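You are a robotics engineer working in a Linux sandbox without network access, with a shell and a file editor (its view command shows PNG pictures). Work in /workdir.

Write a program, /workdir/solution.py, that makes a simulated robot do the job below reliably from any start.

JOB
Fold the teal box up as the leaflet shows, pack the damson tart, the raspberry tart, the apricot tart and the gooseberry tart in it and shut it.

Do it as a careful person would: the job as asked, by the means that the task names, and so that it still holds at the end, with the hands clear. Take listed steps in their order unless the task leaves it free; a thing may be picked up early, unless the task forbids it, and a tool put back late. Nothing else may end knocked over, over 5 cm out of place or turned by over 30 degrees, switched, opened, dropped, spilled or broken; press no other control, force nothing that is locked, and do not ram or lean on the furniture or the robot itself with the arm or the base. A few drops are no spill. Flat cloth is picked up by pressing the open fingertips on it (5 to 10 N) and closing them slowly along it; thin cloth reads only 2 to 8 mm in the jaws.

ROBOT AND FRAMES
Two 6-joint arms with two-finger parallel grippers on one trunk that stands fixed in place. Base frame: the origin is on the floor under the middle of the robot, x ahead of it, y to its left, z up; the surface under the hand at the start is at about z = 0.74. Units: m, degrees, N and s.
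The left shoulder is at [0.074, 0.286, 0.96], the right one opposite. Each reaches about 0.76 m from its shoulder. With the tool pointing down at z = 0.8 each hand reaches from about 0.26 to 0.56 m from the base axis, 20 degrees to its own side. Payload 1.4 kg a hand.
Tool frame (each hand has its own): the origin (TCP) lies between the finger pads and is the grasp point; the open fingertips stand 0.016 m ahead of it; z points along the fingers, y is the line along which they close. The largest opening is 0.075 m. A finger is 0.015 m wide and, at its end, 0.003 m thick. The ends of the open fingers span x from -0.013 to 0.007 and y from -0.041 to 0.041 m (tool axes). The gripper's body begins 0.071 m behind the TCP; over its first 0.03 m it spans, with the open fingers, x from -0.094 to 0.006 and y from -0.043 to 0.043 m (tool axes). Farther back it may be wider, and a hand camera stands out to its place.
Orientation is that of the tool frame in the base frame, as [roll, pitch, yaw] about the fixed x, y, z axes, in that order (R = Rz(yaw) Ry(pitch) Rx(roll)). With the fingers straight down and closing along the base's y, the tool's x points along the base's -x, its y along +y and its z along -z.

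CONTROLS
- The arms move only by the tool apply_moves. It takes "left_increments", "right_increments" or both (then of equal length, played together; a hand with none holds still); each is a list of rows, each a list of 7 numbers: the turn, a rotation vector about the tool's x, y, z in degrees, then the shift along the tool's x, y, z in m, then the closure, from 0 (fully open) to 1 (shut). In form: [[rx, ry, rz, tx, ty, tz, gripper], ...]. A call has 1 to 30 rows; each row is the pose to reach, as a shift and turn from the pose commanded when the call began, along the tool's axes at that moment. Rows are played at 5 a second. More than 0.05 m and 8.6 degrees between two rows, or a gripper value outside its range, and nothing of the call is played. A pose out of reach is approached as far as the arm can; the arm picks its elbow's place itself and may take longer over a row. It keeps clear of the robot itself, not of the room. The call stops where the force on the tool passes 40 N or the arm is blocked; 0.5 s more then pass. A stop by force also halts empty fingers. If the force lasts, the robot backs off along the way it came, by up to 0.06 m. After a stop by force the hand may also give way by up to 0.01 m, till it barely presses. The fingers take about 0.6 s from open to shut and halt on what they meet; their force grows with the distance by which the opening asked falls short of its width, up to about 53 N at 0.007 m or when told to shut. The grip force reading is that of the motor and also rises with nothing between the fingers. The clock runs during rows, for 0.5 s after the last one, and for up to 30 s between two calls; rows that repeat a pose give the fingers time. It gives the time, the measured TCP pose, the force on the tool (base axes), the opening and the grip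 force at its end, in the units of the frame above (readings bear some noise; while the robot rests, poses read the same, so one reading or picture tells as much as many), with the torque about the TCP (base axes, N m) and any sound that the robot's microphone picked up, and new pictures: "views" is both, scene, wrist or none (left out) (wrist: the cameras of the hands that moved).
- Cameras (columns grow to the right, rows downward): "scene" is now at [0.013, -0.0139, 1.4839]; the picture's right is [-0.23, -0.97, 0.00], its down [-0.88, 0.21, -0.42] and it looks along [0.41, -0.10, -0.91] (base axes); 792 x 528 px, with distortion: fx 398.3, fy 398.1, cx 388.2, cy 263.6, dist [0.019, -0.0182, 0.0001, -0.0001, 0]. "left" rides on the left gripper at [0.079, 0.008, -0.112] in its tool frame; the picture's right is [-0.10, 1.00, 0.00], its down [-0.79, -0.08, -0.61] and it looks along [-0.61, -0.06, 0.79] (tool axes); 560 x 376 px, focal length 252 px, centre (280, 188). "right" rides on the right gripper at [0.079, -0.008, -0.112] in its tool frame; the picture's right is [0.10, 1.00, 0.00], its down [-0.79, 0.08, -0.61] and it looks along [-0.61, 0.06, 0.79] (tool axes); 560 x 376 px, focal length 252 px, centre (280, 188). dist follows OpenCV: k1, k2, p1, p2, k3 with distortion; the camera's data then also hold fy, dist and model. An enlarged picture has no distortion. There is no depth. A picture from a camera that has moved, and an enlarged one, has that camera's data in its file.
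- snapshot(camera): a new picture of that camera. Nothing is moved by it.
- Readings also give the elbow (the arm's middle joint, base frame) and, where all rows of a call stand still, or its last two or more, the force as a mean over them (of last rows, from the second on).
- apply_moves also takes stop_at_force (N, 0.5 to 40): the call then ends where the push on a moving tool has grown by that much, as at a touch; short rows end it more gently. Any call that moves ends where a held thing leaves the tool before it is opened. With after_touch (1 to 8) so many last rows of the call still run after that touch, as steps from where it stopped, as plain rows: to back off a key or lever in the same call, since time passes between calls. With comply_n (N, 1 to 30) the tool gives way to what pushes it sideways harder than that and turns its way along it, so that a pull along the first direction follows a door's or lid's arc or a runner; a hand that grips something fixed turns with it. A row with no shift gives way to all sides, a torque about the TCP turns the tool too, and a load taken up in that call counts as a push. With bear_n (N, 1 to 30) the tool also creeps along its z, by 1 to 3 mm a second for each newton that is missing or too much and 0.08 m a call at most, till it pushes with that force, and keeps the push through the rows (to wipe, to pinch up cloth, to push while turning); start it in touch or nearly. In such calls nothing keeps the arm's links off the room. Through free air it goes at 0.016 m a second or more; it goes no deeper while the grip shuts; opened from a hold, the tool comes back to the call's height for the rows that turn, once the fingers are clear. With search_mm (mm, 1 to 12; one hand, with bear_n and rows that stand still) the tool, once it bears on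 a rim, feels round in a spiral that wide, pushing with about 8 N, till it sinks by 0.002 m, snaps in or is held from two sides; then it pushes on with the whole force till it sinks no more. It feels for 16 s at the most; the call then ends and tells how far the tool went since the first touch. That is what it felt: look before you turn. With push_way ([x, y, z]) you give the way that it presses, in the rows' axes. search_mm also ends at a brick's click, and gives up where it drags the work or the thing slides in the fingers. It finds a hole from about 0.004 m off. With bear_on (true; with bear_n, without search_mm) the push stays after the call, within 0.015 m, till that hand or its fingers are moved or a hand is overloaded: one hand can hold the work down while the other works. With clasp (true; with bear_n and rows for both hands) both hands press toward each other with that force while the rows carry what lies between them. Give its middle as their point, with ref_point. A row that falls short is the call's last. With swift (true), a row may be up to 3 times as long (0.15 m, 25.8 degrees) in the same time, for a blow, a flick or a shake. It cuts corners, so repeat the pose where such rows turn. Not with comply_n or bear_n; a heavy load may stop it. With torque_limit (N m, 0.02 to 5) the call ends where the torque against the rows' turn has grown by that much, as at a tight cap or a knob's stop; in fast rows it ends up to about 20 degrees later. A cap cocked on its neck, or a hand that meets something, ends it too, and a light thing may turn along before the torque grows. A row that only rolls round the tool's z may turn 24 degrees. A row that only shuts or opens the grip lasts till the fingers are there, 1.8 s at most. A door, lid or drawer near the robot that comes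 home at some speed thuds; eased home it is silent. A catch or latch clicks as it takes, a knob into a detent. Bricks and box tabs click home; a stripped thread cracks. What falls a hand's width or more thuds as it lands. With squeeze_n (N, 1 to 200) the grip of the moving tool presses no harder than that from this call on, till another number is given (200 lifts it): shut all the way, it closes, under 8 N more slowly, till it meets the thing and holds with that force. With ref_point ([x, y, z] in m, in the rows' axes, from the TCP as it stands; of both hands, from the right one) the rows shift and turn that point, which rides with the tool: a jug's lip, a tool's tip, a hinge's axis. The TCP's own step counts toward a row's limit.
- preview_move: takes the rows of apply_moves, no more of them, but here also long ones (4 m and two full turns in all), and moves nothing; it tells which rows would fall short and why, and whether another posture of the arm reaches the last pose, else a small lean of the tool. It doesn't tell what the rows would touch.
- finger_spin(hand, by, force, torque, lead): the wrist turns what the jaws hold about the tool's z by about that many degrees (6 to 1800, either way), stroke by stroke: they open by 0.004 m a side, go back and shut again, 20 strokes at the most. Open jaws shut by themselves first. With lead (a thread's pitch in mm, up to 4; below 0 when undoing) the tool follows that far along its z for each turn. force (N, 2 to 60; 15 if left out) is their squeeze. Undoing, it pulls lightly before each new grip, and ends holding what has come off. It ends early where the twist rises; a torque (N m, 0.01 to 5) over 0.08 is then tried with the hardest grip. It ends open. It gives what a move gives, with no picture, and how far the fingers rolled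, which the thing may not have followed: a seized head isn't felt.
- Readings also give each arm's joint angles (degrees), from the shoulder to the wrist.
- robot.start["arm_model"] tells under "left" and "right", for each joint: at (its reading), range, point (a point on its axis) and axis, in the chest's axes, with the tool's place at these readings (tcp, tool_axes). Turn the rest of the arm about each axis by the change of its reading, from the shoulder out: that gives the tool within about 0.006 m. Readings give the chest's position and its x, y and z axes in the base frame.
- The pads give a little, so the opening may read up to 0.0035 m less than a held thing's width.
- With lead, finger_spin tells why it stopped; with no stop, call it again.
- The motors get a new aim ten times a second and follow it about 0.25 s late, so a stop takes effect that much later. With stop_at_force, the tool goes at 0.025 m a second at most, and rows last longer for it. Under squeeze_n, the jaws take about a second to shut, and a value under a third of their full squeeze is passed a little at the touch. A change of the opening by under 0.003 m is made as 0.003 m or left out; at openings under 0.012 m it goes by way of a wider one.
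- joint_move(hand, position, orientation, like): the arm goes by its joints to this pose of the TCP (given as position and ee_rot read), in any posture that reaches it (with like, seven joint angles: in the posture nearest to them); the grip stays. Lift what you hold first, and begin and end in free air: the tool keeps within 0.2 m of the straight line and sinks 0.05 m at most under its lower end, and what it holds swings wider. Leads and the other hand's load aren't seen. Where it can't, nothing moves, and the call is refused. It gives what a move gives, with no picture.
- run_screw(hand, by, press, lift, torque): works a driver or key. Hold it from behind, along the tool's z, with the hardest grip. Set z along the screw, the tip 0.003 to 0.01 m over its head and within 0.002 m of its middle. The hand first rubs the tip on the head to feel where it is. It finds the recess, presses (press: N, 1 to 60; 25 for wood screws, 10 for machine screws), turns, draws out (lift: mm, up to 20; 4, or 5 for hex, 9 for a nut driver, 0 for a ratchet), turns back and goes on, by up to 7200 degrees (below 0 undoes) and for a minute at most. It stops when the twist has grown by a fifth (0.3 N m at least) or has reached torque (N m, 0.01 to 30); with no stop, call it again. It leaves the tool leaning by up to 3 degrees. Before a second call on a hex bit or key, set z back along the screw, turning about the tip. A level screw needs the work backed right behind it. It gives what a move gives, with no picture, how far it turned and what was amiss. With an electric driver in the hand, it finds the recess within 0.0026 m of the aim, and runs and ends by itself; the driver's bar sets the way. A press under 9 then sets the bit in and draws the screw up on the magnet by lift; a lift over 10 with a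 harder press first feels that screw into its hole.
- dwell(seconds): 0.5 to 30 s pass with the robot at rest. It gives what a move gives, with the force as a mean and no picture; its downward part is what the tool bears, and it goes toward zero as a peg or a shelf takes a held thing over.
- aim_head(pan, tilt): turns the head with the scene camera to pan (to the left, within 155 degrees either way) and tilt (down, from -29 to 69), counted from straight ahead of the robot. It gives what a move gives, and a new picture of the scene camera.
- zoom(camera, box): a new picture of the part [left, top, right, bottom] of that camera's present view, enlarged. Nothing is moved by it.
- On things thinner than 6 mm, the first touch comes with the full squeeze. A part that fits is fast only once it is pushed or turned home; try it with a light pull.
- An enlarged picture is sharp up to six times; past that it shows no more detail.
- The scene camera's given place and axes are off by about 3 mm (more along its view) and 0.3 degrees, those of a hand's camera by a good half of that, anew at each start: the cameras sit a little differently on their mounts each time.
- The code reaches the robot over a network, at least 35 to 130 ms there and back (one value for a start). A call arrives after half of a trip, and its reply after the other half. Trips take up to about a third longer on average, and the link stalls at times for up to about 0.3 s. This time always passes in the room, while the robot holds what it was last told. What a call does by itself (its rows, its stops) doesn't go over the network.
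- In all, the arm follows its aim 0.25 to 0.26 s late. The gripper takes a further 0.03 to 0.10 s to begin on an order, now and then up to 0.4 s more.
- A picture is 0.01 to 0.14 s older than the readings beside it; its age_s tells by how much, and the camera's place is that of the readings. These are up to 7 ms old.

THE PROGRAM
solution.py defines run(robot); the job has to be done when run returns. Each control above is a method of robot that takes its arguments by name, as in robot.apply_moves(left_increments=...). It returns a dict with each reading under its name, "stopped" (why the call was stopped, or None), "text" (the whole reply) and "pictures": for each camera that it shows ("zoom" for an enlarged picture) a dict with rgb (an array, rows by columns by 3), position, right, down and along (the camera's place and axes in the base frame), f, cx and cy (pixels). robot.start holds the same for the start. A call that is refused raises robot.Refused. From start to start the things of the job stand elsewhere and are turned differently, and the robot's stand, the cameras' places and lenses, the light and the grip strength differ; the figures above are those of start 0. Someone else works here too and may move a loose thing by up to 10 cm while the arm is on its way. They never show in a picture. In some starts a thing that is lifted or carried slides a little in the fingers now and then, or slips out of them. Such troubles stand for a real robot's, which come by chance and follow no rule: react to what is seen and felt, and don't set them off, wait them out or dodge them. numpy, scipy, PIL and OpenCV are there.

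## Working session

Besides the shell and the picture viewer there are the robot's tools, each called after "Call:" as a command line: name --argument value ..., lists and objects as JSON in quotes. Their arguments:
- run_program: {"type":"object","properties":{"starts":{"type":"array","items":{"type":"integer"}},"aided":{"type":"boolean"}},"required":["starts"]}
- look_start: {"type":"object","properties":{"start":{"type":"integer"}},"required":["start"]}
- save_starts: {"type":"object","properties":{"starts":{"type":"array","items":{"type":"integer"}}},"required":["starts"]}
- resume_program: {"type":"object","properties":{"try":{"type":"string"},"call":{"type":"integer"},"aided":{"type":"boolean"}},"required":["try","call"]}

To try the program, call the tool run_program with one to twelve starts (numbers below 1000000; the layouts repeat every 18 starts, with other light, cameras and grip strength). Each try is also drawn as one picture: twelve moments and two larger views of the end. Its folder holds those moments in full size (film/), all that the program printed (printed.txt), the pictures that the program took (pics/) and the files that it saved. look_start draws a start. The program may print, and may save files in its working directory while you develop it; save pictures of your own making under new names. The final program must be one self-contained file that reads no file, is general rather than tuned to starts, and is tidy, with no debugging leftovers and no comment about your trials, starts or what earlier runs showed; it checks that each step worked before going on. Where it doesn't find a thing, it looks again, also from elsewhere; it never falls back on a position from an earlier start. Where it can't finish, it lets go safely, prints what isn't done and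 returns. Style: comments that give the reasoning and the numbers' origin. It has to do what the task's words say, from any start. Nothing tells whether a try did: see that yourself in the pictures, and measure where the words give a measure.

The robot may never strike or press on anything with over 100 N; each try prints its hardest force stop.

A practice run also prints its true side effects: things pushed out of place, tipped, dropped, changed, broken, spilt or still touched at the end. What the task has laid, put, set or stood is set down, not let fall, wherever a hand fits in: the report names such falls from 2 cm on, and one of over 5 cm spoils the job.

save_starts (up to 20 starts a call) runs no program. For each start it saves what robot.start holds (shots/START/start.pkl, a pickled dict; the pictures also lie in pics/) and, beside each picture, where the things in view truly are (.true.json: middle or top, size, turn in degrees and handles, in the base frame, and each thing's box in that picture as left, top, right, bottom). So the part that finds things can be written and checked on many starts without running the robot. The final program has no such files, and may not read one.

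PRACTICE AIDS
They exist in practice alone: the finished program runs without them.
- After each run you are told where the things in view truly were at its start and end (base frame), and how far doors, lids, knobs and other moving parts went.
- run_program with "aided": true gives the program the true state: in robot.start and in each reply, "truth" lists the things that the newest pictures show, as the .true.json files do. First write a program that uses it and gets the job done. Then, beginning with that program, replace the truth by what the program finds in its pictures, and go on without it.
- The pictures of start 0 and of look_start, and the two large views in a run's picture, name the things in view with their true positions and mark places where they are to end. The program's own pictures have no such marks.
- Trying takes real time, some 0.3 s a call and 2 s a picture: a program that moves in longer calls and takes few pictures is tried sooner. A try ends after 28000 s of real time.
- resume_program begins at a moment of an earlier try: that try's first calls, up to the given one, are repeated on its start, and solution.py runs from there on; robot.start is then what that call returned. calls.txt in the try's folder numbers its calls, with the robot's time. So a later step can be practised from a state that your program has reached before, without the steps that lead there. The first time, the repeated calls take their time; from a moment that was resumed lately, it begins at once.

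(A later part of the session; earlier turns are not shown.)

Call:
run_program --starts '[101,102,103,105,106,107,109,111,114,115,116,118]'

```text
start 101: the program ran to its end; ended at 1668 s after 650 calls; force stops 1, the hardest at 40 N; side effects: none; picture: runs/089_start101/film.png
truly, at the start (base frame, m): teal box middle [0.344, 0.268, 0.741], turned -15.0 degrees; damson tart middle [0.503, -0.049, 0.761], turned -169.0 degrees; teal box inside top [0.345, 0.27, 0.743], turned -15.0 degrees; raspberry tart middle [0.421, -0.064, 0.761], turned -146.0 degrees; apricot tart middle [0.52, -0.137, 0.761], turned -123.0 degrees; gooseberry tart middle [0.437, -0.153, 0.761], turned -100.0 degrees; teal box front wall middle [0.316, 0.161, 0.741], turned to -0.0 degrees (shut 90.0, open 0.0); teal box wall top middle [0.309, 0.134, 0.741], turned to -0.0 degrees (shut 90.0, open 0.0); teal box right front ear middle [0.417, 0.132, 0.741], turned to -0.0 degrees (shut 90.0, open 0.0); teal box inner wall middle [0.302, 0.108, 0.741], turned to 0.0 degrees (shut 90.0, open 0.0); teal box right side middle [0.446, 0.241, 0.741], turned to 0.0 degrees (shut 90.0, open 0.0); teal box left front ear middle [0.213, 0.186, 0.741], turned to -0.0 degrees (shut 90.0, open 0.0); teal box left side middle [0.242, 0.295, 0.741], turned to 0.0 degrees (shut 90.0, open 0.0); teal box back wall middle [0.373, 0.375, 0.741], turned to -0.0 degrees (shut 90.0, open 0.0); teal box right back ear middle [0.474, 0.347, 0.741], turned to 0.0 degrees (shut 90.0, open 0.0); teal box left back ear middle [0.27, 0.402, 0.741], turned to 0.0 degrees (shut 90.0, open 0.0)
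truly, at the end (base frame, m): teal box middle [0.424, 0.132, 0.741], turned 14.0 degrees; damson tart middle [0.449, 0.178, 0.752], turned -154.0 degrees; teal box inside top [0.424, 0.133, 0.743], turned 14.0 degrees; raspberry tart middle [0.38, 0.158, 0.752], turned -132.0 degrees; apricot tart middle [0.467, 0.108, 0.752], turned -139.0 degrees; gooseberry tart middle [0.399, 0.091, 0.752], turned -56.0 degrees; wooden peg middle [0.3, -0.92, 0.748], turned -75.0 degrees
truly, parts that move: teal box front wall turns from 90 (shut) to 0 (open) degrees: -0 at the start, -0 to 91 on the way, 89.4 at the end; teal box wall top turns from 90 (shut) to 0 (open) degrees: -0 at the start, -0 to 97.3 on the way, 84.3 at the end; teal box right front ear turns from 90 (shut) to 0 (open) degrees: -0 at the start, -0 to 145.7 on the way, 89.6 at the end; teal box inner wall turns from 90 (shut) to 0 (open) degrees: 0 at the start, 0 to 106.6 on the way, 94.8 at the end; teal box right side turns from 90 (shut) to 0 (open) degrees: 0 at the start, 0 to 134.1 on the way, 90.7 at the end; teal box left front ear turns from 90 (shut) to 0 (open) degrees: -0 at the start, -1.1 to 149 on the way, 89.6 at the end; teal box left side turns from 90 (shut) to 0 (open) degrees: 0 at the start, 0 to 131 on the way, 89.2 at the end; teal box back wall turns from 90 (shut) to 0 (open) degrees: -0 at the start, -0.9 to 90.5 on the way, 87.4 at the end
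The box is folded, packed and shut.

start 102: the program ran to its end; ended at 1570 s after 612 calls; force stops 0; side effects: none; picture: runs/089_start102/film.png
truly, at the start (base frame, m): teal box middle [0.434, 0.338, 0.741], turned -5.0 degrees; damson tart middle [0.392, 0.015, 0.761], turned -149.0 degrees; teal box inside top [0.434, 0.339, 0.743], turned -5.0 degrees; raspberry tart middle [0.319, -0.028, 0.761], turned -126.0 degrees; apricot tart middle [0.438, -0.063, 0.761], turned -103.0 degrees; gooseberry tart middle [0.365, -0.105, 0.761], turned -80.0 degrees; cooling board middle [0.379, -0.045, 0.746], turned -149.0 degrees; teal box left front ear middle [0.319, 0.235, 0.741], turned to -0.0 degrees (shut 90.0, open 0.0); teal box left side middle [0.329, 0.347, 0.741], turned to 0.0 degrees (shut 90.0, open 0.0); teal box front wall middle [0.424, 0.227, 0.741], turned to -0.0 degrees (shut 90.0, open 0.0); teal box wall top middle [0.422, 0.2, 0.741], turned to -0.0 degrees (shut 90.0, open 0.0); teal box inner wall middle [0.419, 0.173, 0.741], turned to 0.0 degrees (shut 90.0, open 0.0); teal box left back ear middle [0.339, 0.457, 0.741], turned to 0.0 degrees (shut 90.0, open 0.0); teal box right front ear middle [0.529, 0.216, 0.741], turned to -0.0 degrees (shut 90.0, open 0.0); teal box back wall middle [0.444, 0.448, 0.741], turned to -0.0 degrees (shut 90.0, open 0.0); teal box right side middle [0.539, 0.328, 0.741], turned to 0.0 degrees (shut 90.0, open 0.0)
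truly, at the end (base frame, m): teal box middle [0.403, 0.178, 0.741], turned 16.0 degrees; damson tart middle [0.428, 0.219, 0.752], turned -134.0 degrees; teal box inside top [0.402, 0.18, 0.743], turned 16.0 degrees; raspberry tart middle [0.361, 0.201, 0.752], turned -145.0 degrees; apricot tart middle [0.446, 0.15, 0.752], turned -29.0 degrees; gooseberry tart middle [0.38, 0.131, 0.752], turned 24.0 degrees; wooden peg middle [0.35, -0.87, 0.748], turned -75.0 degrees
truly, parts that move: teal box left front ear turns from 90 (shut) to 0 (open) degrees: -0 at the start, -0.8 to 149.2 on the way, 89.6 at the end; teal box left side turns from 90 (shut) to 0 (open) degrees: 0 at the start, 0 to 132.2 on the way, 89.8 at the end; teal box front wall turns from 90 (shut) to 0 (open) degrees: -0 at the start, -0 to 90.9 on the way, 89.4 at the end; teal box wall top turns from 90 (shut) to 0 (open) degrees: -0 at the start, -0 to 97.7 on the way, 82.7 at the end; teal box inner wall turns from 90 (shut) to 0 (open) degrees: 0 at the start, 0 to 105.7 on the way, 96.4 at the end; teal box left back ear turns from 90 (shut) to 0 (open) degrees: 0 at the start, -0.8 to 149.3 on the way, 89.4 at the end; teal box right front ear turns from 90 (shut) to 0 (open) degrees: -0 at the start, -0 to 145.6 on the way, 89.6 at the end; teal box back wall turns from 90 (shut) to 0 (open) degrees: -0 at the start, -0.5 to 90.5 on the way, 87.4 at the end
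The box is folded, packed and shut.

start 103: the program ran to its end; ended at 1641 s after 620 calls; force stops 0; side effects: none; picture: runs/089_start103/film.png
truly, at the start (base frame, m): teal box middle [0.408, 0.082, 0.741], turned 13.0 degrees; damson tart middle [0.442, -0.299, 0.761], turned 137.0 degrees; teal box inside top [0.408, 0.083, 0.743], turned 13.0 degrees; raspberry tart middle [0.381, -0.241, 0.761], turned 160.0 degrees; apricot tart middle [0.38, -0.364, 0.761], turned -177.0 degrees; gooseberry tart middle [0.319, -0.307, 0.761], turned -154.0 degrees; teal box left side middle [0.305, 0.058, 0.741], turned to 0.0 degrees (shut 90.0, open 0.0); teal box left front ear middle [0.331, -0.052, 0.741], turned to -0.0 degrees (shut 90.0, open 0.0); cooling board middle [0.38, -0.303, 0.746], turned 137.0 degrees; teal box left back ear middle [0.28, 0.165, 0.741], turned to 0.0 degrees (shut 90.0, open 0.0); teal box front wall middle [0.433, -0.026, 0.741], turned to -0.0 degrees (shut 90.0, open 0.0); teal box wall top middle [0.439, -0.053, 0.741], turned to -0.0 degrees (shut 90.0, open 0.0); teal box inner wall middle [0.445, -0.079, 0.741], turned to 0.0 degrees (shut 90.0, open 0.0); teal box back wall middle [0.383, 0.19, 0.741], turned to -0.0 degrees (shut 90.0, open 0.0); teal box right side middle [0.511, 0.106, 0.741], turned to 0.0 degrees (shut 90.0, open 0.0); teal box left lid wing middle [0.265, 0.274, 0.741], turned to 0.0 degrees (shut 90.0, open 0.0)
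truly, at the end (base frame, m): teal box middle [0.42, 0.144, 0.741], turned 15.0 degrees; damson tart middle [0.444, 0.187, 0.752], turned 138.0 degrees; raspberry tart middle [0.463, 0.118, 0.752], turned 145.0 degrees; apricot tart middle [0.377, 0.168, 0.752], turned -147.0 degrees; gooseberry tart middle [0.393, 0.1, 0.752], turned 161.0 degrees
truly, parts that move: teal box left side turns from 90 (shut) to 0 (open) degrees: 0 at the start, 0 to 132.8 on the way, 89.6 at the end; teal box left front ear turns from 90 (shut) to 0 (open) degrees: -0 at the start, -1.2 to 146.8 on the way, 89.6 at the end; teal box left back ear turns from 90 (shut) to 0 (open) degrees: 0 at the start, -0.2 to 149.5 on the way, 89.4 at the end; teal box front wall turns from 90 (shut) to 0 (open) degrees: -0 at the start, -0 to 91 on the way, 89.4 at the end; teal box wall top turns from 90 (shut) to 0 (open) degrees: -0 at the start, -0 to 97.5 on the way, 83.9 at the end; teal box inner wall turns from 90 (shut) to 0 (open) degrees: 0 at the start, 0 to 104.7 on the way, 95.2 at the end; teal box back wall turns from 90 (shut) to 0 (open) degrees: -0 at the start, -1.5 to 90.5 on the way, 87.5 at the end; teal box right side turns from 90 (shut) to 0 (open) degrees: 0 at the start, 0 to 134.1 on the way, 89.8 at the end
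raising the sides: the left hand lost its hold
packing the damson tart: the right hand lost its hold
The box is folded, packed and shut.

start 105: the program ran to its end; ended at 1645 s after 630 calls; force stops 0; side effects: none; picture: runs/089_start105/film.png
truly, at the start (base frame, m): teal box middle [0.328, 0.155, 0.741], turned -5.0 degrees; damson tart middle [0.567, -0.12, 0.761], turned 84.0 degrees; teal box inside top [0.328, 0.157, 0.743], turned -5.0 degrees; raspberry tart middle [0.576, -0.036, 0.761], turned 107.0 degrees; apricot tart middle [0.477, -0.11, 0.761], turned 130.0 degrees; gooseberry tart middle [0.487, -0.026, 0.761], turned 153.0 degrees; teal box left side middle [0.222, 0.164, 0.741], turned to 0.0 degrees (shut 90.0, open 0.0); teal box front wall middle [0.318, 0.045, 0.741], turned to -0.0 degrees (shut 90.0, open 0.0); teal box back wall middle [0.337, 0.266, 0.741], turned to -0.0 degrees (shut 90.0, open 0.0); teal box inner wall middle [0.314, -0.009, 0.741], turned to 0.0 degrees (shut 90.0, open 0.0); teal box left front ear middle [0.213, 0.052, 0.741], turned to -0.0 degrees (shut 90.0, open 0.0); teal box left back ear middle [0.232, 0.274, 0.741], turned to 0.0 degrees (shut 90.0, open 0.0); teal box right side middle [0.433, 0.147, 0.741], turned to 0.0 degrees (shut 90.0, open 0.0); teal box wall top middle [0.316, 0.018, 0.741], turned to -0.0 degrees (shut 90.0, open 0.0); cooling board middle [0.527, -0.073, 0.746], turned 84.0 degrees; teal box right front ear middle [0.424, 0.035, 0.741], turned to -0.0 degrees (shut 90.0, open 0.0)
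truly, at the end (base frame, m): teal box middle [0.426, 0.146, 0.741], turned 15.0 degrees; teal box inside top [0.425, 0.147, 0.743], turned 15.0 degrees; apricot tart middle [0.381, 0.17, 0.752], turned 159.0 degrees; wooden peg middle [0.3, -0.92, 0.748], turned -75.0 degrees
truly, parts that move: teal box left side turns from 90 (shut) to 0 (open) degrees: 0 at the start, 0 to 132.8 on the way, 89.9 at the end; teal box front wall turns from 90 (shut) to 0 (open) degrees: -0 at the start, -0 to 91.1 on the way, 89.4 at the end; teal box back wall turns from 90 (shut) to 0 (open) degrees: -0 at the start, -0.8 to 90.5 on the way, 87.5 at the end; teal box inner wall turns from 90 (shut) to 0 (open) degrees: 0 at the start, 0 to 105.6 on the way, 93.8 at the end; teal box left front ear turns from 90 (shut) to 0 (open) degrees: -0 at the start, -0.8 to 147.7 on the way, 89.6 at the end; teal box left back ear turns from 90 (shut) to 0 (open) degrees: 0 at the start, -0.4 to 149.3 on the way, 89.4 at the end; teal box right side turns from 90 (shut) to 0 (open) degrees: 0 at the start, 0 to 133.8 on the way, 89.6 at the end; teal box wall top turns from 90 (shut) to 0 (open) degrees: -0 at the start, -0 to 97.8 on the way, 85.3 at the end
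The box is folded, packed and shut.

start 106: the program ran to its end; ended at 1554 s after 601 calls; force stops 0; side effects: none; picture: runs/089_start106/film.png
truly, at the start (base frame, m): teal box middle [0.35, 0.087, 0.741], turned 52.0 degrees; damson tart middle [0.505, -0.209, 0.761], turned 157.0 degrees; teal box inside top [0.349, 0.088, 0.743], turned 52.0 degrees; raspberry tart middle [0.427, -0.176, 0.761], turned -180.0 degrees; apricot tart middle [0.47, -0.292, 0.761], turned -157.0 degrees; gooseberry tart middle [0.392, -0.259, 0.761], turned -134.0 degrees; teal box left side middle [0.285, 0.003, 0.741], turned to 0.0 degrees (shut 90.0, open 0.0); teal box left back ear middle [0.198, 0.07, 0.741], turned to 0.0 degrees (shut 90.0, open 0.0); teal box back wall middle [0.262, 0.154, 0.741], turned to -0.0 degrees (shut 90.0, open 0.0); teal box left front ear middle [0.375, -0.066, 0.741], turned to -0.0 degrees (shut 90.0, open 0.0); teal box front wall middle [0.438, 0.019, 0.741], turned to -0.0 degrees (shut 90.0, open 0.0); teal box right side middle [0.415, 0.17, 0.741], turned to -0.0 degrees (shut 90.0, open 0.0); teal box wall top middle [0.459, 0.002, 0.741], turned to 0.0 degrees (shut 90.0, open 0.0); teal box right back ear middle [0.327, 0.237, 0.741], turned to 0.0 degrees (shut 90.0, open 0.0); teal box lid middle [0.179, 0.219, 0.741], turned to -0.0 degrees (shut 90.0, open 0.0); teal box inner wall middle [0.481, -0.014, 0.741], turned to 0.0 degrees (shut 90.0, open 0.0)
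truly, at the end (base frame, m): teal box middle [0.419, 0.144, 0.741], turned 15.0 degrees; raspberry tart middle [0.463, 0.12, 0.752], turned 165.0 degrees; apricot tart middle [0.374, 0.169, 0.752], turned -127.0 degrees; gooseberry tart middle [0.396, 0.098, 0.752], turned -30.0 degrees
truly, parts that move: teal box left side turns from 90 (shut) to 0 (open) degrees: 0 at the start, 0 to 133.3 on the way, 89.6 at the end; teal box left back ear turns from 90 (shut) to 0 (open) degrees: 0 at the start, -0.4 to 149.6 on the way, 89.4 at the end; teal box back wall turns from 90 (shut) to 0 (open) degrees: -0 at the start, -0.7 to 90.5 on the way, 87.4 at the end; teal box left front ear turns from 90 (shut) to 0 (open) degrees: -0 at the start, -1 to 149.8 on the way, 89.6 at the end; teal box front wall turns from 90 (shut) to 0 (open) degrees: -0 at the start, -0 to 90.9 on the way, 89.4 at the end; teal box right side turns from 90 (shut) to 0 (open) degrees: -0 at the start, -0 to 132.6 on the way, 89.2 at the end; teal box wall top turns from 90 (shut) to 0 (open) degrees: 0 at the start, 0 to 97.6 on the way, 83.5 at the end; teal box right back ear turns from 90 (shut) to 0 (open) degrees: 0 at the start, 0 to 150.2 on the way, 89.4 at the end
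folding the wings and the flap: the left hand lost its hold
packing the apricot tart: the right hand lost its hold
The box is folded, packed and shut.

start 107: the program ran to its end; ended at 1429 s after 559 calls; force stops 0; side effects: none; picture: runs/089_start107/film.png
truly, at the start (base frame, m): teal box middle [0.463, 0.247, 0.741], turned 17.0 degrees; damson tart middle [0.386, -0.218, 0.761], turned 28.0 degrees; teal box inside top [0.463, 0.249, 0.743], turned 17.0 degrees; raspberry tart middle [0.46, -0.179, 0.761], turned 51.0 degrees; apricot tart middle [0.343, -0.139, 0.761], turned 74.0 degrees; gooseberry tart middle [0.417, -0.099, 0.761], turned 97.0 degrees; teal box left side middle [0.362, 0.216, 0.741], turned to 0.0 degrees (shut 90.0, open 0.0); teal box left front ear middle [0.396, 0.109, 0.741], turned to -0.0 degrees (shut 90.0, open 0.0); teal box front wall middle [0.496, 0.141, 0.741], turned to -0.0 degrees (shut 90.0, open 0.0); teal box wall top middle [0.504, 0.115, 0.741], turned to -0.0 degrees (shut 90.0, open 0.0); teal box left back ear middle [0.33, 0.322, 0.741], turned to 0.0 degrees (shut 90.0, open 0.0); teal box inner wall middle [0.512, 0.09, 0.741], turned to 0.0 degrees (shut 90.0, open 0.0); teal box back wall middle [0.431, 0.353, 0.741], turned to -0.0 degrees (shut 90.0, open 0.0); teal box right side middle [0.564, 0.278, 0.741], turned to 0.0 degrees (shut 90.0, open 0.0); teal box right front ear middle [0.597, 0.171, 0.741], turned to -0.0 degrees (shut 90.0, open 0.0); teal box left lid wing middle [0.307, 0.429, 0.741], turned to 0.0 degrees (shut 90.0, open 0.0)
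truly, at the end (base frame, m): teal box middle [0.419, 0.142, 0.741], turned 15.0 degrees; teal box inside top [0.418, 0.143, 0.743], turned 15.0 degrees; raspberry tart middle [0.375, 0.168, 0.752], turned 66.0 degrees; apricot tart middle [0.461, 0.117, 0.752], turned 44.0 degrees; gooseberry tart middle [0.395, 0.098, 0.752], turned 141.0 degrees; wooden peg middle [0.35, -0.87, 0.748], turned -75.0 degrees
truly, parts that move: teal box left side turns from 90 (shut) to 0 (open) degrees: 0 at the start, 0 to 132.3 on the way, 89.6 at the end; teal box left front ear turns from 90 (shut) to 0 (open) degrees: -0 at the start, -0.6 to 149.3 on the way, 89.6 at the end; teal box front wall turns from 90 (shut) to 0 (open) degrees: -0 at the start, -0 to 90.9 on the way, 89.4 at the end; teal box wall top turns from 90 (shut) to 0 (open) degrees: -0 at the start, -0 to 97.6 on the way, 85.5 at the end; teal box left back ear turns from 90 (shut) to 0 (open) degrees: 0 at the start, -0.5 to 149.6 on the way, 89.4 at the end; teal box inner wall turns from 90 (shut) to 0 (open) degrees: 0 at the start, 0 to 107.7 on the way, 93.6 at the end; teal box back wall turns from 90 (shut) to 0 (open) degrees: -0 at the start, -1 to 90.5 on the way, 87.5 at the end; teal box right side turns from 90 (shut) to 0 (open) degrees: 0 at the start, 0 to 133.5 on the way, 90.2 at the end
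The box is folded, packed and shut.

start 109: the program ran to its end; ended at 1644 s after 645 calls; force stops 0; side effects: sr tart damson broken; picture: runs/089_start109/film.png
truly, at the start (base frame, m): teal box middle [0.476, 0.154, 0.741], turned -13.0 degrees; damson tart middle [0.311, -0.085, 0.761], turned -101.0 degrees; teal box inside top [0.476, 0.156, 0.743], turned -13.0 degrees; raspberry tart middle [0.295, -0.167, 0.761], turned -78.0 degrees; apricot tart middle [0.4, -0.103, 0.761], turned -55.0 degrees; gooseberry tart middle [0.383, -0.185, 0.761], turned -32.0 degrees; teal box left front ear middle [0.348, 0.067, 0.741], turned to -0.0 degrees (shut 90.0, open 0.0); teal box left side middle [0.373, 0.177, 0.741], turned to 0.0 degrees (shut 90.0, open 0.0); cooling board middle [0.347, -0.135, 0.746], turned -101.0 degrees; teal box front wall middle [0.451, 0.046, 0.741], turned to -0.0 degrees (shut 90.0, open 0.0); teal box wall top middle [0.445, 0.019, 0.741], turned to -0.0 degrees (shut 90.0, open 0.0); teal box inner wall middle [0.44, -0.007, 0.741], turned to 0.0 degrees (shut 90.0, open 0.0); teal box left back ear middle [0.397, 0.285, 0.741], turned to 0.0 degrees (shut 90.0, open 0.0); teal box back wall middle [0.5, 0.262, 0.741], turned to -0.0 degrees (shut 90.0, open 0.0); teal box right front ear middle [0.554, 0.021, 0.741], turned to -0.0 degrees (shut 90.0, open 0.0); teal box right side middle [0.579, 0.131, 0.741], turned to 0.0 degrees (shut 90.0, open 0.0)
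truly, at the end (base frame, m): teal box middle [0.425, 0.138, 0.741], turned 14.0 degrees; damson tart middle [0.449, 0.181, 0.752], turned -143.0 degrees; teal box inside top [0.425, 0.14, 0.743], turned 14.0 degrees; raspberry tart middle [0.466, 0.114, 0.752], turned -138.0 degrees; apricot tart middle [0.381, 0.164, 0.752], turned -26.0 degrees; gooseberry tart middle [0.399, 0.096, 0.752], turned -48.0 degrees
truly, parts that move: teal box left front ear turns from 90 (shut) to 0 (open) degrees: -0 at the start, -0.3 to 146.8 on the way, 89.6 at the end; teal box left side turns from 90 (shut) to 0 (open) degrees: 0 at the start, 0 to 131.9 on the way, 89.4 at the end; teal box front wall turns from 90 (shut) to 0 (open) degrees: -0 at the start, -0 to 91 on the way, 89.4 at the end; teal box wall top turns from 90 (shut) to 0 (open) degrees: -0 at the start, -0 to 97.6 on the way, 84.4 at the end; teal box inner wall turns from 90 (shut) to 0 (open) degrees: 0 at the start, 0 to 106.4 on the way, 94.7 at the end; teal box left back ear turns from 90 (shut) to 0 (open) degrees: 0 at the start, -0.2 to 149.5 on the way, 89.4 at the end; teal box back wall turns from 90 (shut) to 0 (open) degrees: -0 at the start, -1.3 to 90.5 on the way, 87.4 at the end; teal box right front ear turns from 90 (shut) to 0 (open) degrees: -0 at the start, -0.1 to 146.6 on the way, 89.6 at the end
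raising the sides: the left hand lost its hold
packing the damson tart: the right hand lost its hold
The box is folded, packed and shut.

start 111: the program ran to its end; ended at 1960 s after 741 calls; force stops 0; side effects: none; picture: runs/089_start111/film.png
truly, at the start (base frame, m): teal box middle [0.518, 0.296, 0.741], turned -12.0 degrees; damson tart middle [0.49, -0.148, 0.761], turned 27.0 degrees; raspberry tart middle [0.564, -0.11, 0.761], turned 50.0 degrees; apricot tart middle [0.449, -0.067, 0.761], turned 73.0 degrees; gooseberry tart middle [0.524, -0.029, 0.761], turned 96.0 degrees; teal box left front ear middle [0.391, 0.209, 0.741], turned to -0.0 degrees (shut 90.0, open 0.0); teal box left side middle [0.415, 0.319, 0.741], turned to 0.0 degrees (shut 90.0, open 0.0); teal box inner wall middle [0.483, 0.135, 0.741], turned to 0.0 degrees (shut 90.0, open 0.0); teal box wall top middle [0.489, 0.161, 0.741], turned to -0.0 degrees (shut 90.0, open 0.0); teal box front wall middle [0.495, 0.188, 0.741], turned to -0.0 degrees (shut 90.0, open 0.0); teal box left back ear middle [0.438, 0.426, 0.741], turned to 0.0 degrees (shut 90.0, open 0.0); teal box right front ear middle [0.597, 0.164, 0.741], turned to -0.0 degrees (shut 90.0, open 0.0); cooling board middle [0.507, -0.088, 0.746], turned 27.0 degrees; teal box back wall middle [0.541, 0.405, 0.741], turned to -0.0 degrees (shut 90.0, open 0.0); teal box right side middle [0.621, 0.274, 0.741], turned to 0.0 degrees (shut 90.0, open 0.0)
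truly, at the end (base frame, m): teal box middle [0.425, 0.113, 0.741], turned 16.0 degrees; damson tart middle [0.448, 0.155, 0.752], turned 42.0 degrees; teal box inside top [0.424, 0.115, 0.743], turned 16.0 degrees; raspberry tart middle [0.523, -0.029, 0.78], turned 44.0 degrees; apricot tart middle [0.449, -0.067, 0.761], turned 73.0 degrees; gooseberry tart middle [0.524, -0.029, 0.761], turned 96.0 degrees; teal box lid flap middle [0.352, 0.375, 0.857], turned to 71.1 degrees (shut 90.0, open 0.0); teal box left lid wing middle [0.297, 0.281, 0.819], turned to 85.7 degrees (shut 90.0, open 0.0); teal box lid middle [0.371, 0.307, 0.801], turned to -1.8 degrees (shut 90.0, open 0.0)
truly, parts that move: teal box left front ear turns from 90 (shut) to 0 (open) degrees: -0 at the start, -0.4 to 148 on the way, 89.6 at the end; teal box left side turns from 90 (shut) to 0 (open) degrees: 0 at the start, 0 to 131.8 on the way, 89.9 at the end; teal box inner wall turns from 90 (shut) to 0 (open) degrees: 0 at the start, 0 to 106.1 on the way, 95.3 at the end; teal box wall top turns from 90 (shut) to 0 (open) degrees: -0 at the start, -0 to 97.2 on the way, 83.8 at the end; teal box front wall turns from 90 (shut) to 0 (open) degrees: -0 at the start, -0 to 90.9 on the way, 89.4 at the end; teal box left back ear turns from 90 (shut) to 0 (open) degrees: 0 at the start, -1.1 to 149.1 on the way, 87 at the end; teal box right front ear turns from 90 (shut) to 0 (open) degrees: -0 at the start, -0 to 146.4 on the way, 89.6 at the end; teal box back wall turns from 90 (shut) to 0 (open) degrees: -0 at the start, -1.6 to 77.7 on the way, 28.5 at the end
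raising the sides: the left hand lost its hold
folding the wings and the flap: the left hand lost its hold
packing the raspberry tart: the right hand lost its hold
packing the raspberry tart: the raspberry tart has been moved
packing the raspberry tart: the raspberry tart has been moved
packing the raspberry tart: the raspberry tart has been moved
packing the raspberry tart: the raspberry tart has been moved
packing the raspberry tart: the raspberry tart has been moved
packing the raspberry tart: the raspberry tart has been moved
packing the raspberry tart: the raspberry tart has been moved
packing the raspberry tart: the raspberry tart has been moved
packing the raspberry tart: the raspberry tart has been moved
packing the raspberry tart: the raspberry tart has been moved
packing the raspberry tart: the raspberry tart has been moved
Gave up (Failed('packing the raspberry tart')). Not done: packing the raspberry tart, packing the apricot tart, packing the gooseberry tart, shutting the lid.

start 114: the program ran to its end; ended at 2032 s after 793 calls; force stops 0; side effects: none; picture: runs/089_start114/film.png
truly, at the start (base frame, m): teal box middle [0.347, 0.221, 0.741], turned -36.0 degrees; damson tart middle [0.572, -0.27, 0.761], turned 91.0 degrees; teal box inside top [0.348, 0.222, 0.743], turned -36.0 degrees; raspberry tart middle [0.57, -0.186, 0.761], turned 114.0 degrees; apricot tart middle [0.482, -0.272, 0.761], turned 137.0 degrees; gooseberry tart middle [0.48, -0.188, 0.761], turned 160.0 degrees; teal box front wall middle [0.282, 0.132, 0.741], turned to -0.0 degrees (shut 90.0, open 0.0); teal box right front ear middle [0.366, 0.068, 0.741], turned to -0.0 degrees (shut 90.0, open 0.0); teal box wall top middle [0.265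, 0.109, 0.741], turned to -0.0 degrees (shut 90.0, open 0.0); teal box inner wall middle [0.249, 0.088, 0.741], turned to 0.0 degrees (shut 90.0, open 0.0); teal box right side middle [0.432, 0.158, 0.741], turned to 0.0 degrees (shut 90.0, open 0.0); teal box left front ear middle [0.195, 0.193, 0.741], turned to -0.0 degrees (shut 90.0, open 0.0); teal box left side middle [0.262, 0.283, 0.741], turned to 0.0 degrees (shut 90.0, open 0.0); teal box back wall middle [0.413, 0.31, 0.741], turned to -0.0 degrees (shut 90.0, open 0.0); teal box right back ear middle [0.497, 0.247, 0.741], turned to 0.0 degrees (shut 90.0, open 0.0); teal box left back ear middle [0.327, 0.372, 0.741], turned to 0.0 degrees (shut 90.0, open 0.0)
truly, at the end (base frame, m): teal box middle [0.419, 0.133, 0.741], turned 15.0 degrees; damson tart middle [0.445, 0.18, 0.752], turned 91.0 degrees; teal box inside top [0.418, 0.135, 0.743], turned 15.0 degrees; raspberry tart middle [0.377, 0.16, 0.752], turned 130.0 degrees; apricot tart middle [0.464, 0.11, 0.752], turned 122.0 degrees; gooseberry tart middle [0.393, 0.09, 0.752], turned -155.0 degrees
truly, parts that move: teal box front wall turns from 90 (shut) to 0 (open) degrees: -0 at the start, -0 to 90.8 on the way, 89.4 at the end; teal box right front ear turns from 90 (shut) to 0 (open) degrees: -0 at the start, -0.3 to 147.7 on the way, 89.6 at the end; teal box wall top turns from 90 (shut) to 0 (open) degrees: -0 at the start, -0.1 to 96.9 on the way, 83.2 at the end; teal box inner wall turns from 90 (shut) to 0 (open) degrees: 0 at the start, 0 to 107.4 on the way, 95.8 at the end; teal box right side turns from 90 (shut) to 0 (open) degrees: 0 at the start, 0 to 132.7 on the way, 89.1 at the end; teal box left front ear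 turns from 90 (shut) to 0 (open) degrees: -0 at the start, -0.6 to 148.5 on the way, 89.6 at the end; teal box left side turns from 90 (shut) to 0 (open) degrees: 0 at the start, 0 to 131.2 on the way, 89.4 at the end; teal box back wall turns from 90 (shut) to 0 (open) degrees: -0 at the start, -0.4 to 90.5 on the way, 87.3 at the end
raising the sides: the left hand lost its hold
raising the sides: the left hand lost its hold
raising the sides: the left hand lost its hold
raising the sides: the left hand lost its hold
raising the sides: the left hand lost its hold
folding the wings and the flap: the left hand lost its hold
folding the wings and the flap: the left hand lost its hold
packing the damson tart: the damson tart has been moved
The box is folded, packed and shut.

start 115: the program ran to its end; ended at 1761 s after 707 calls; force stops 0; side effects: none; picture: runs/089_start115/film.png
truly, at the start (base frame, m): teal box middle [0.488, 0.114, 0.741], turned -16.0 degrees; damson tart middle [0.429, -0.376, 0.761], turned 12.0 degrees; teal box inside top [0.489, 0.116, 0.743], turned -16.0 degrees; raspberry tart middle [0.511, -0.358, 0.761], turned 35.0 degrees; apricot tart middle [0.41, -0.288, 0.761], turned 58.0 degrees; gooseberry tart middle [0.492, -0.27, 0.761], turned 81.0 degrees; teal box left front ear middle [0.356, 0.035, 0.741], turned to -0.0 degrees (shut 90.0, open 0.0); teal box left side middle [0.387, 0.143, 0.741], turned to 0.0 degrees (shut 90.0, open 0.0); teal box wall top middle [0.45, -0.019, 0.741], turned to -0.0 degrees (shut 90.0, open 0.0); teal box front wall middle [0.458, 0.008, 0.741], turned to -0.0 degrees (shut 90.0, open 0.0); teal box inner wall middle [0.443, -0.045, 0.741], turned to 0.0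 degrees (shut 90.0, open 0.0); teal box left back ear middle [0.417, 0.249, 0.741], turned to 0.0 degrees (shut 90.0, open 0.0); teal box right front ear middle [0.559, -0.023, 0.741], turned to -0.0 degrees (shut 90.0, open 0.0); teal box back wall middle [0.518, 0.221, 0.741], turned to -0.0 degrees (shut 90.0, open 0.0); cooling board middle [0.46, -0.323, 0.746], turned 12.0 degrees; teal box right side middle [0.59, 0.085, 0.741], turned to 0.0 degrees (shut 90.0, open 0.0)
truly, at the end (base frame, m): teal box middle [0.366, 0.221, 0.742], turned 10.0 degrees; damson tart middle [0.429, -0.376, 0.761], turned 12.0 degrees; teal box inside top [0.366, 0.223, 0.743], turned 10.0 degrees; raspberry tart middle [0.511, -0.358, 0.761], turned 35.0 degrees; apricot tart middle [0.41, -0.288, 0.761], turned 58.0 degrees; gooseberry tart middle [0.492, -0.27, 0.761], turned 81.0 degrees; teal box lid flap middle [0.31, 0.534, 0.742], turned to 0.0 degrees (shut 90.0, open 0.0); teal box left lid wing middle [0.233, 0.421, 0.742], turned to 0.3 degrees (shut 90.0, open 0.0); teal box lid middle [0.328, 0.434, 0.741], turned to 0.0 degrees (shut 90.0, open 0.0); teal box left back ear middle [0.261, 0.315, 0.765], turned to 0.0 degrees (shut 90.0, open 0.0); teal box right lid wing middle [0.422, 0.454, 0.742], turned to 0.4 degrees (shut 90.0, open 0.0)
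truly, parts that move: teal box left front ear turns from 90 (shut) to 0 (open) degrees: -0 at the start, -0.6 to 148.5 on the way, 87.7 at the end; teal box left side turns from 90 (shut) to 0 (open) degrees: 0 at the start, 0 to 132.3 on the way, 77.8 at the end; teal box wall top turns from 90 (shut) to 0 (open) degrees: -0 at the start, -9.7 to 63.3 on the way, 3.1 at the end; teal box front wall turns from 90 (shut) to 0 (open) degrees: -0 at the start, -0 to 91.2 on the way, 51.7 at the end; teal box inner wall turns from 90 (shut) to 0 (open) degrees: 0 at the start, 0 to 138.8 on the way, 78.6 at the end; teal box left back ear turns from 90 (shut) to 0 (open) degrees: 0 at the start, 0 to 0 on the way, 0 at the end; teal box right front ear turns from 90 (shut) to 0 (open) degrees: -0 at the start, -0 to 149.6 on the way, 88.3 at the end; teal box back wall turns from 90 (shut) to 0 (open) degrees: -0 at the start, -1.2 to 1.9 on the way, -0 at the end
Gave up (Failed('rolling the front wall over')). Not done: rolling the front wall over, turning the back ears in, loosening the wings, raising the back wall, folding the wings and the flap, packing the damson tart, packing the raspberry tart, packing the apricot tart, packing the gooseberry tart, shutting the lid.

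start 116: the program ran to its end; ended at 1578 s after 639 calls; force stops 1, the hardest at 40 N; side effects: sr tart damson broken; picture: runs/089_start116/film.png
truly, at the start (base frame, m): teal box middle [0.388, 0.035, 0.741], turned -2.0 degrees; damson tart middle [0.526, -0.325, 0.761], turned -32.0 degrees; teal box inside top [0.388, 0.037, 0.743], turned -2.0 degrees; raspberry tart middle [0.598, -0.369, 0.761], turned -9.0 degrees; apricot tart middle [0.574, -0.248, 0.761], turned 14.0 degrees; gooseberry tart middle [0.645, -0.293, 0.761], turned 37.0 degrees; teal box left side middle [0.282, 0.039, 0.741], turned to 0.0 degrees (shut 90.0, open 0.0); teal box left back ear middle [0.286, 0.149, 0.741], turned to 0.0 degrees (shut 90.0, open 0.0); teal box left front ear middle [0.278, -0.074, 0.741], turned to -0.0 degrees (shut 90.0, open 0.0); teal box back wall middle [0.391, 0.146, 0.741], turned to -0.0 degrees (shut 90.0, open 0.0); teal box front wall middle [0.384, -0.076, 0.741], turned to -0.0 degrees (shut 90.0, open 0.0); teal box wall top middle [0.383, -0.103, 0.741], turned to -0.0 degrees (shut 90.0, open 0.0); teal box left lid wing middle [0.3, 0.258, 0.741], turned to 0.0 degrees (shut 90.0, open 0.0); teal box inner wall middle [0.382, -0.13, 0.741], turned to 0.0 degrees (shut 90.0, open 0.0); teal box right side middle [0.493, 0.031, 0.741], turned to 0.0 degrees (shut 90.0, open 0.0); teal box lid middle [0.395, 0.251, 0.741], turned to 0.0 degrees (shut 90.0, open 0.0)
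truly, at the end (base frame, m): teal box middle [0.422, 0.138, 0.741], turned 14.0 degrees; damson tart middle [0.524, -0.312, 0.761], turned -36.0 degrees; teal box inside top [0.422, 0.139, 0.743], turned 14.0 degrees; raspberry tart middle [0.598, -0.369, 0.761], turned -9.0 degrees; apricot tart middle [0.574, -0.248, 0.761], turned 14.0 degrees; gooseberry tart middle [0.645, -0.293, 0.761], turned 37.0 degrees; teal box lid flap middle [0.357, 0.401, 0.858], turned to 71.6 degrees (shut 90.0, open 0.0); teal box left lid wing middle [0.299, 0.309, 0.82], turned to 85.4 degrees (shut 90.0, open 0.0); teal box lid middle [0.373, 0.333, 0.802], turned to -1.3 degrees (shut 90.0, open 0.0); teal box right lid wing middle [0.451, 0.347, 0.82], turned to 86.3 degrees (shut 90.0, open 0.0)
truly, parts that move: teal box left side turns from 90 (shut) to 0 (open) degrees: 0 at the start, 0 to 132 on the way, 89.2 at the end; teal box left back ear turns from 90 (shut) to 0 (open) degrees: 0 at the start, 0 to 149.3 on the way, 87.3 at the end; teal box left front ear turns from 90 (shut) to 0 (open) degrees: -0 at the start, -1.3 to 148.6 on the way, 89.6 at the end; teal box back wall turns from 90 (shut) to 0 (open) degrees: -0 at the start, -0.5 to 77 on the way, 28.4 at the end; teal box front wall turns from 90 (shut) to 0 (open) degrees: -0 at the start, -0 to 91.1 on the way, 89.4 at the end; teal box wall top turns from 90 (shut) to 0 (open) degrees: -0 at the start, -0 to 96.2 on the way, 84.9 at the end; teal box left lid wing turns from 90 (shut) to 0 (open) degrees: 0 at the start, 0 to 148.6 on the way, 85.4 at the end; teal box inner wall turns from 90 (shut) to 0 (open) degrees: 0 at the start, 0 to 106.1 on the way, 94.2 at the end
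packing the damson tart: the damson tart isn't between the fingers
packing the damson tart: the damson tart isn't between the fingers
packing the damson tart: the damson tart isn't between the fingers
packing the damson tart: the damson tart isn't between the fingers
packing the damson tart: the damson tart isn't between the fingers
packing the damson tart: the damson tart isn't between the fingers
packing the damson tart: the damson tart isn't between the fingers
packing the damson tart: the damson tart isn't between the fingers
packing the damson tart: the damson tart isn't between the fingers
packing the damson tart: the damson tart isn't between the fingers
packing the damson tart: the damson tart isn't between the fingers
packing the damson tart: the damson tart isn't between the fingers
Gave up (Failed('packing the damson tart')). Not done: packing the damson tart, packing the raspberry tart, packing the apricot tart, packing the gooseberry tart, shutting the lid.

start 118: the program ran to its end; ended at 1651 s after 628 calls; force stops 0; side effects: none; picture: runs/089_start118/film.png
truly, at the start (base frame, m): teal box middle [0.314, 0.326, 0.741], turned 19.0 degrees; damson tart middle [0.359, -0.183, 0.761], turned -18.0 degrees; teal box inside top [0.313, 0.327, 0.743], turned 19.0 degrees; raspberry tart middle [0.438, -0.21, 0.761], turned 5.0 degrees; apricot tart middle [0.387, -0.098, 0.761], turned 28.0 degrees; gooseberry tart middle [0.467, -0.124, 0.761], turned 51.0 degrees; teal box inner wall middle [0.367, 0.169, 0.741], turned to 0.0 degrees (shut 90.0, open 0.0); teal box left front ear middle [0.251, 0.185, 0.741], turned to -0.0 degrees (shut 90.0, open 0.0); teal box wall top middle [0.359, 0.195, 0.741], turned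 to -0.0 degrees (shut 90.0, open 0.0); teal box front wall middle [0.35, 0.221, 0.741], turned to -0.0 degrees (shut 90.0, open 0.0); teal box right front ear middle [0.45, 0.253, 0.741], turned to -0.0 degrees (shut 90.0, open 0.0); teal box left side middle [0.214, 0.291, 0.741], turned to 0.0 degrees (shut 90.0, open 0.0); teal box right side middle [0.414, 0.36, 0.741], turned to 0.0 degrees (shut 90.0, open 0.0); cooling board middle [0.413, -0.154, 0.746], turned -18.0 degrees; teal box left back ear middle [0.178, 0.396, 0.741], turned to 0.0 degrees (shut 90.0, open 0.0); teal box back wall middle [0.278, 0.43, 0.741], turned to -0.0 degrees (shut 90.0, open 0.0)
truly, at the end (base frame, m): teal box middle [0.421, 0.144, 0.741], turned 15.0 degrees; damson tart middle [0.445, 0.186, 0.752], turned -3.0 degrees; teal box inside top [0.42, 0.145, 0.743], turned 15.0 degrees; raspberry tart middle [0.379, 0.168, 0.752], turned 20.0 degrees; apricot tart middle [0.461, 0.119, 0.752], turned 13.0 degrees; gooseberry tart middle [0.396, 0.097, 0.752], turned 95.0 degrees; wooden peg middle [0.251, -0.92, 0.748], turned -75.0 degrees; peg tin middle [0.39, -0.88, 0.765], turned -90.0 degrees
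truly, parts that move: teal box inner wall turns from 90 (shut) to 0 (open) degrees: 0 at the start, 0 to 104.5 on the way, 94.7 at the end; teal box left front ear turns from 90 (shut) to 0 (open) degrees: -0 at the start, -0.2 to 148 on the way, 89.6 at the end; teal box wall top turns from 90 (shut) to 0 (open) degrees: -0 at the start, -0 to 97.7 on the way, 84.4 at the end; teal box front wall turns from 90 (shut) to 0 (open) degrees: -0 at the start, -0 to 91.1 on the way, 89.4 at the end; teal box right front ear turns from 90 (shut) to 0 (open) degrees: -0 at the start, -0 to 145.3 on the way, 89.6 at the end; teal box left side turns from 90 (shut) to 0 (open) degrees: 0 at the start, 0 to 133.4 on the way, 89.2 at the end; teal box right side turns from 90 (shut) to 0 (open) degrees: 0 at the start, 0 to 133.4 on the way, 89.5 at the end; teal box left back ear turns from 90 (shut) to 0 (open) degrees: 0 at the start, 0 to 149.2 on the way, 89.4 at the end
The box is folded, packed and shut.
```

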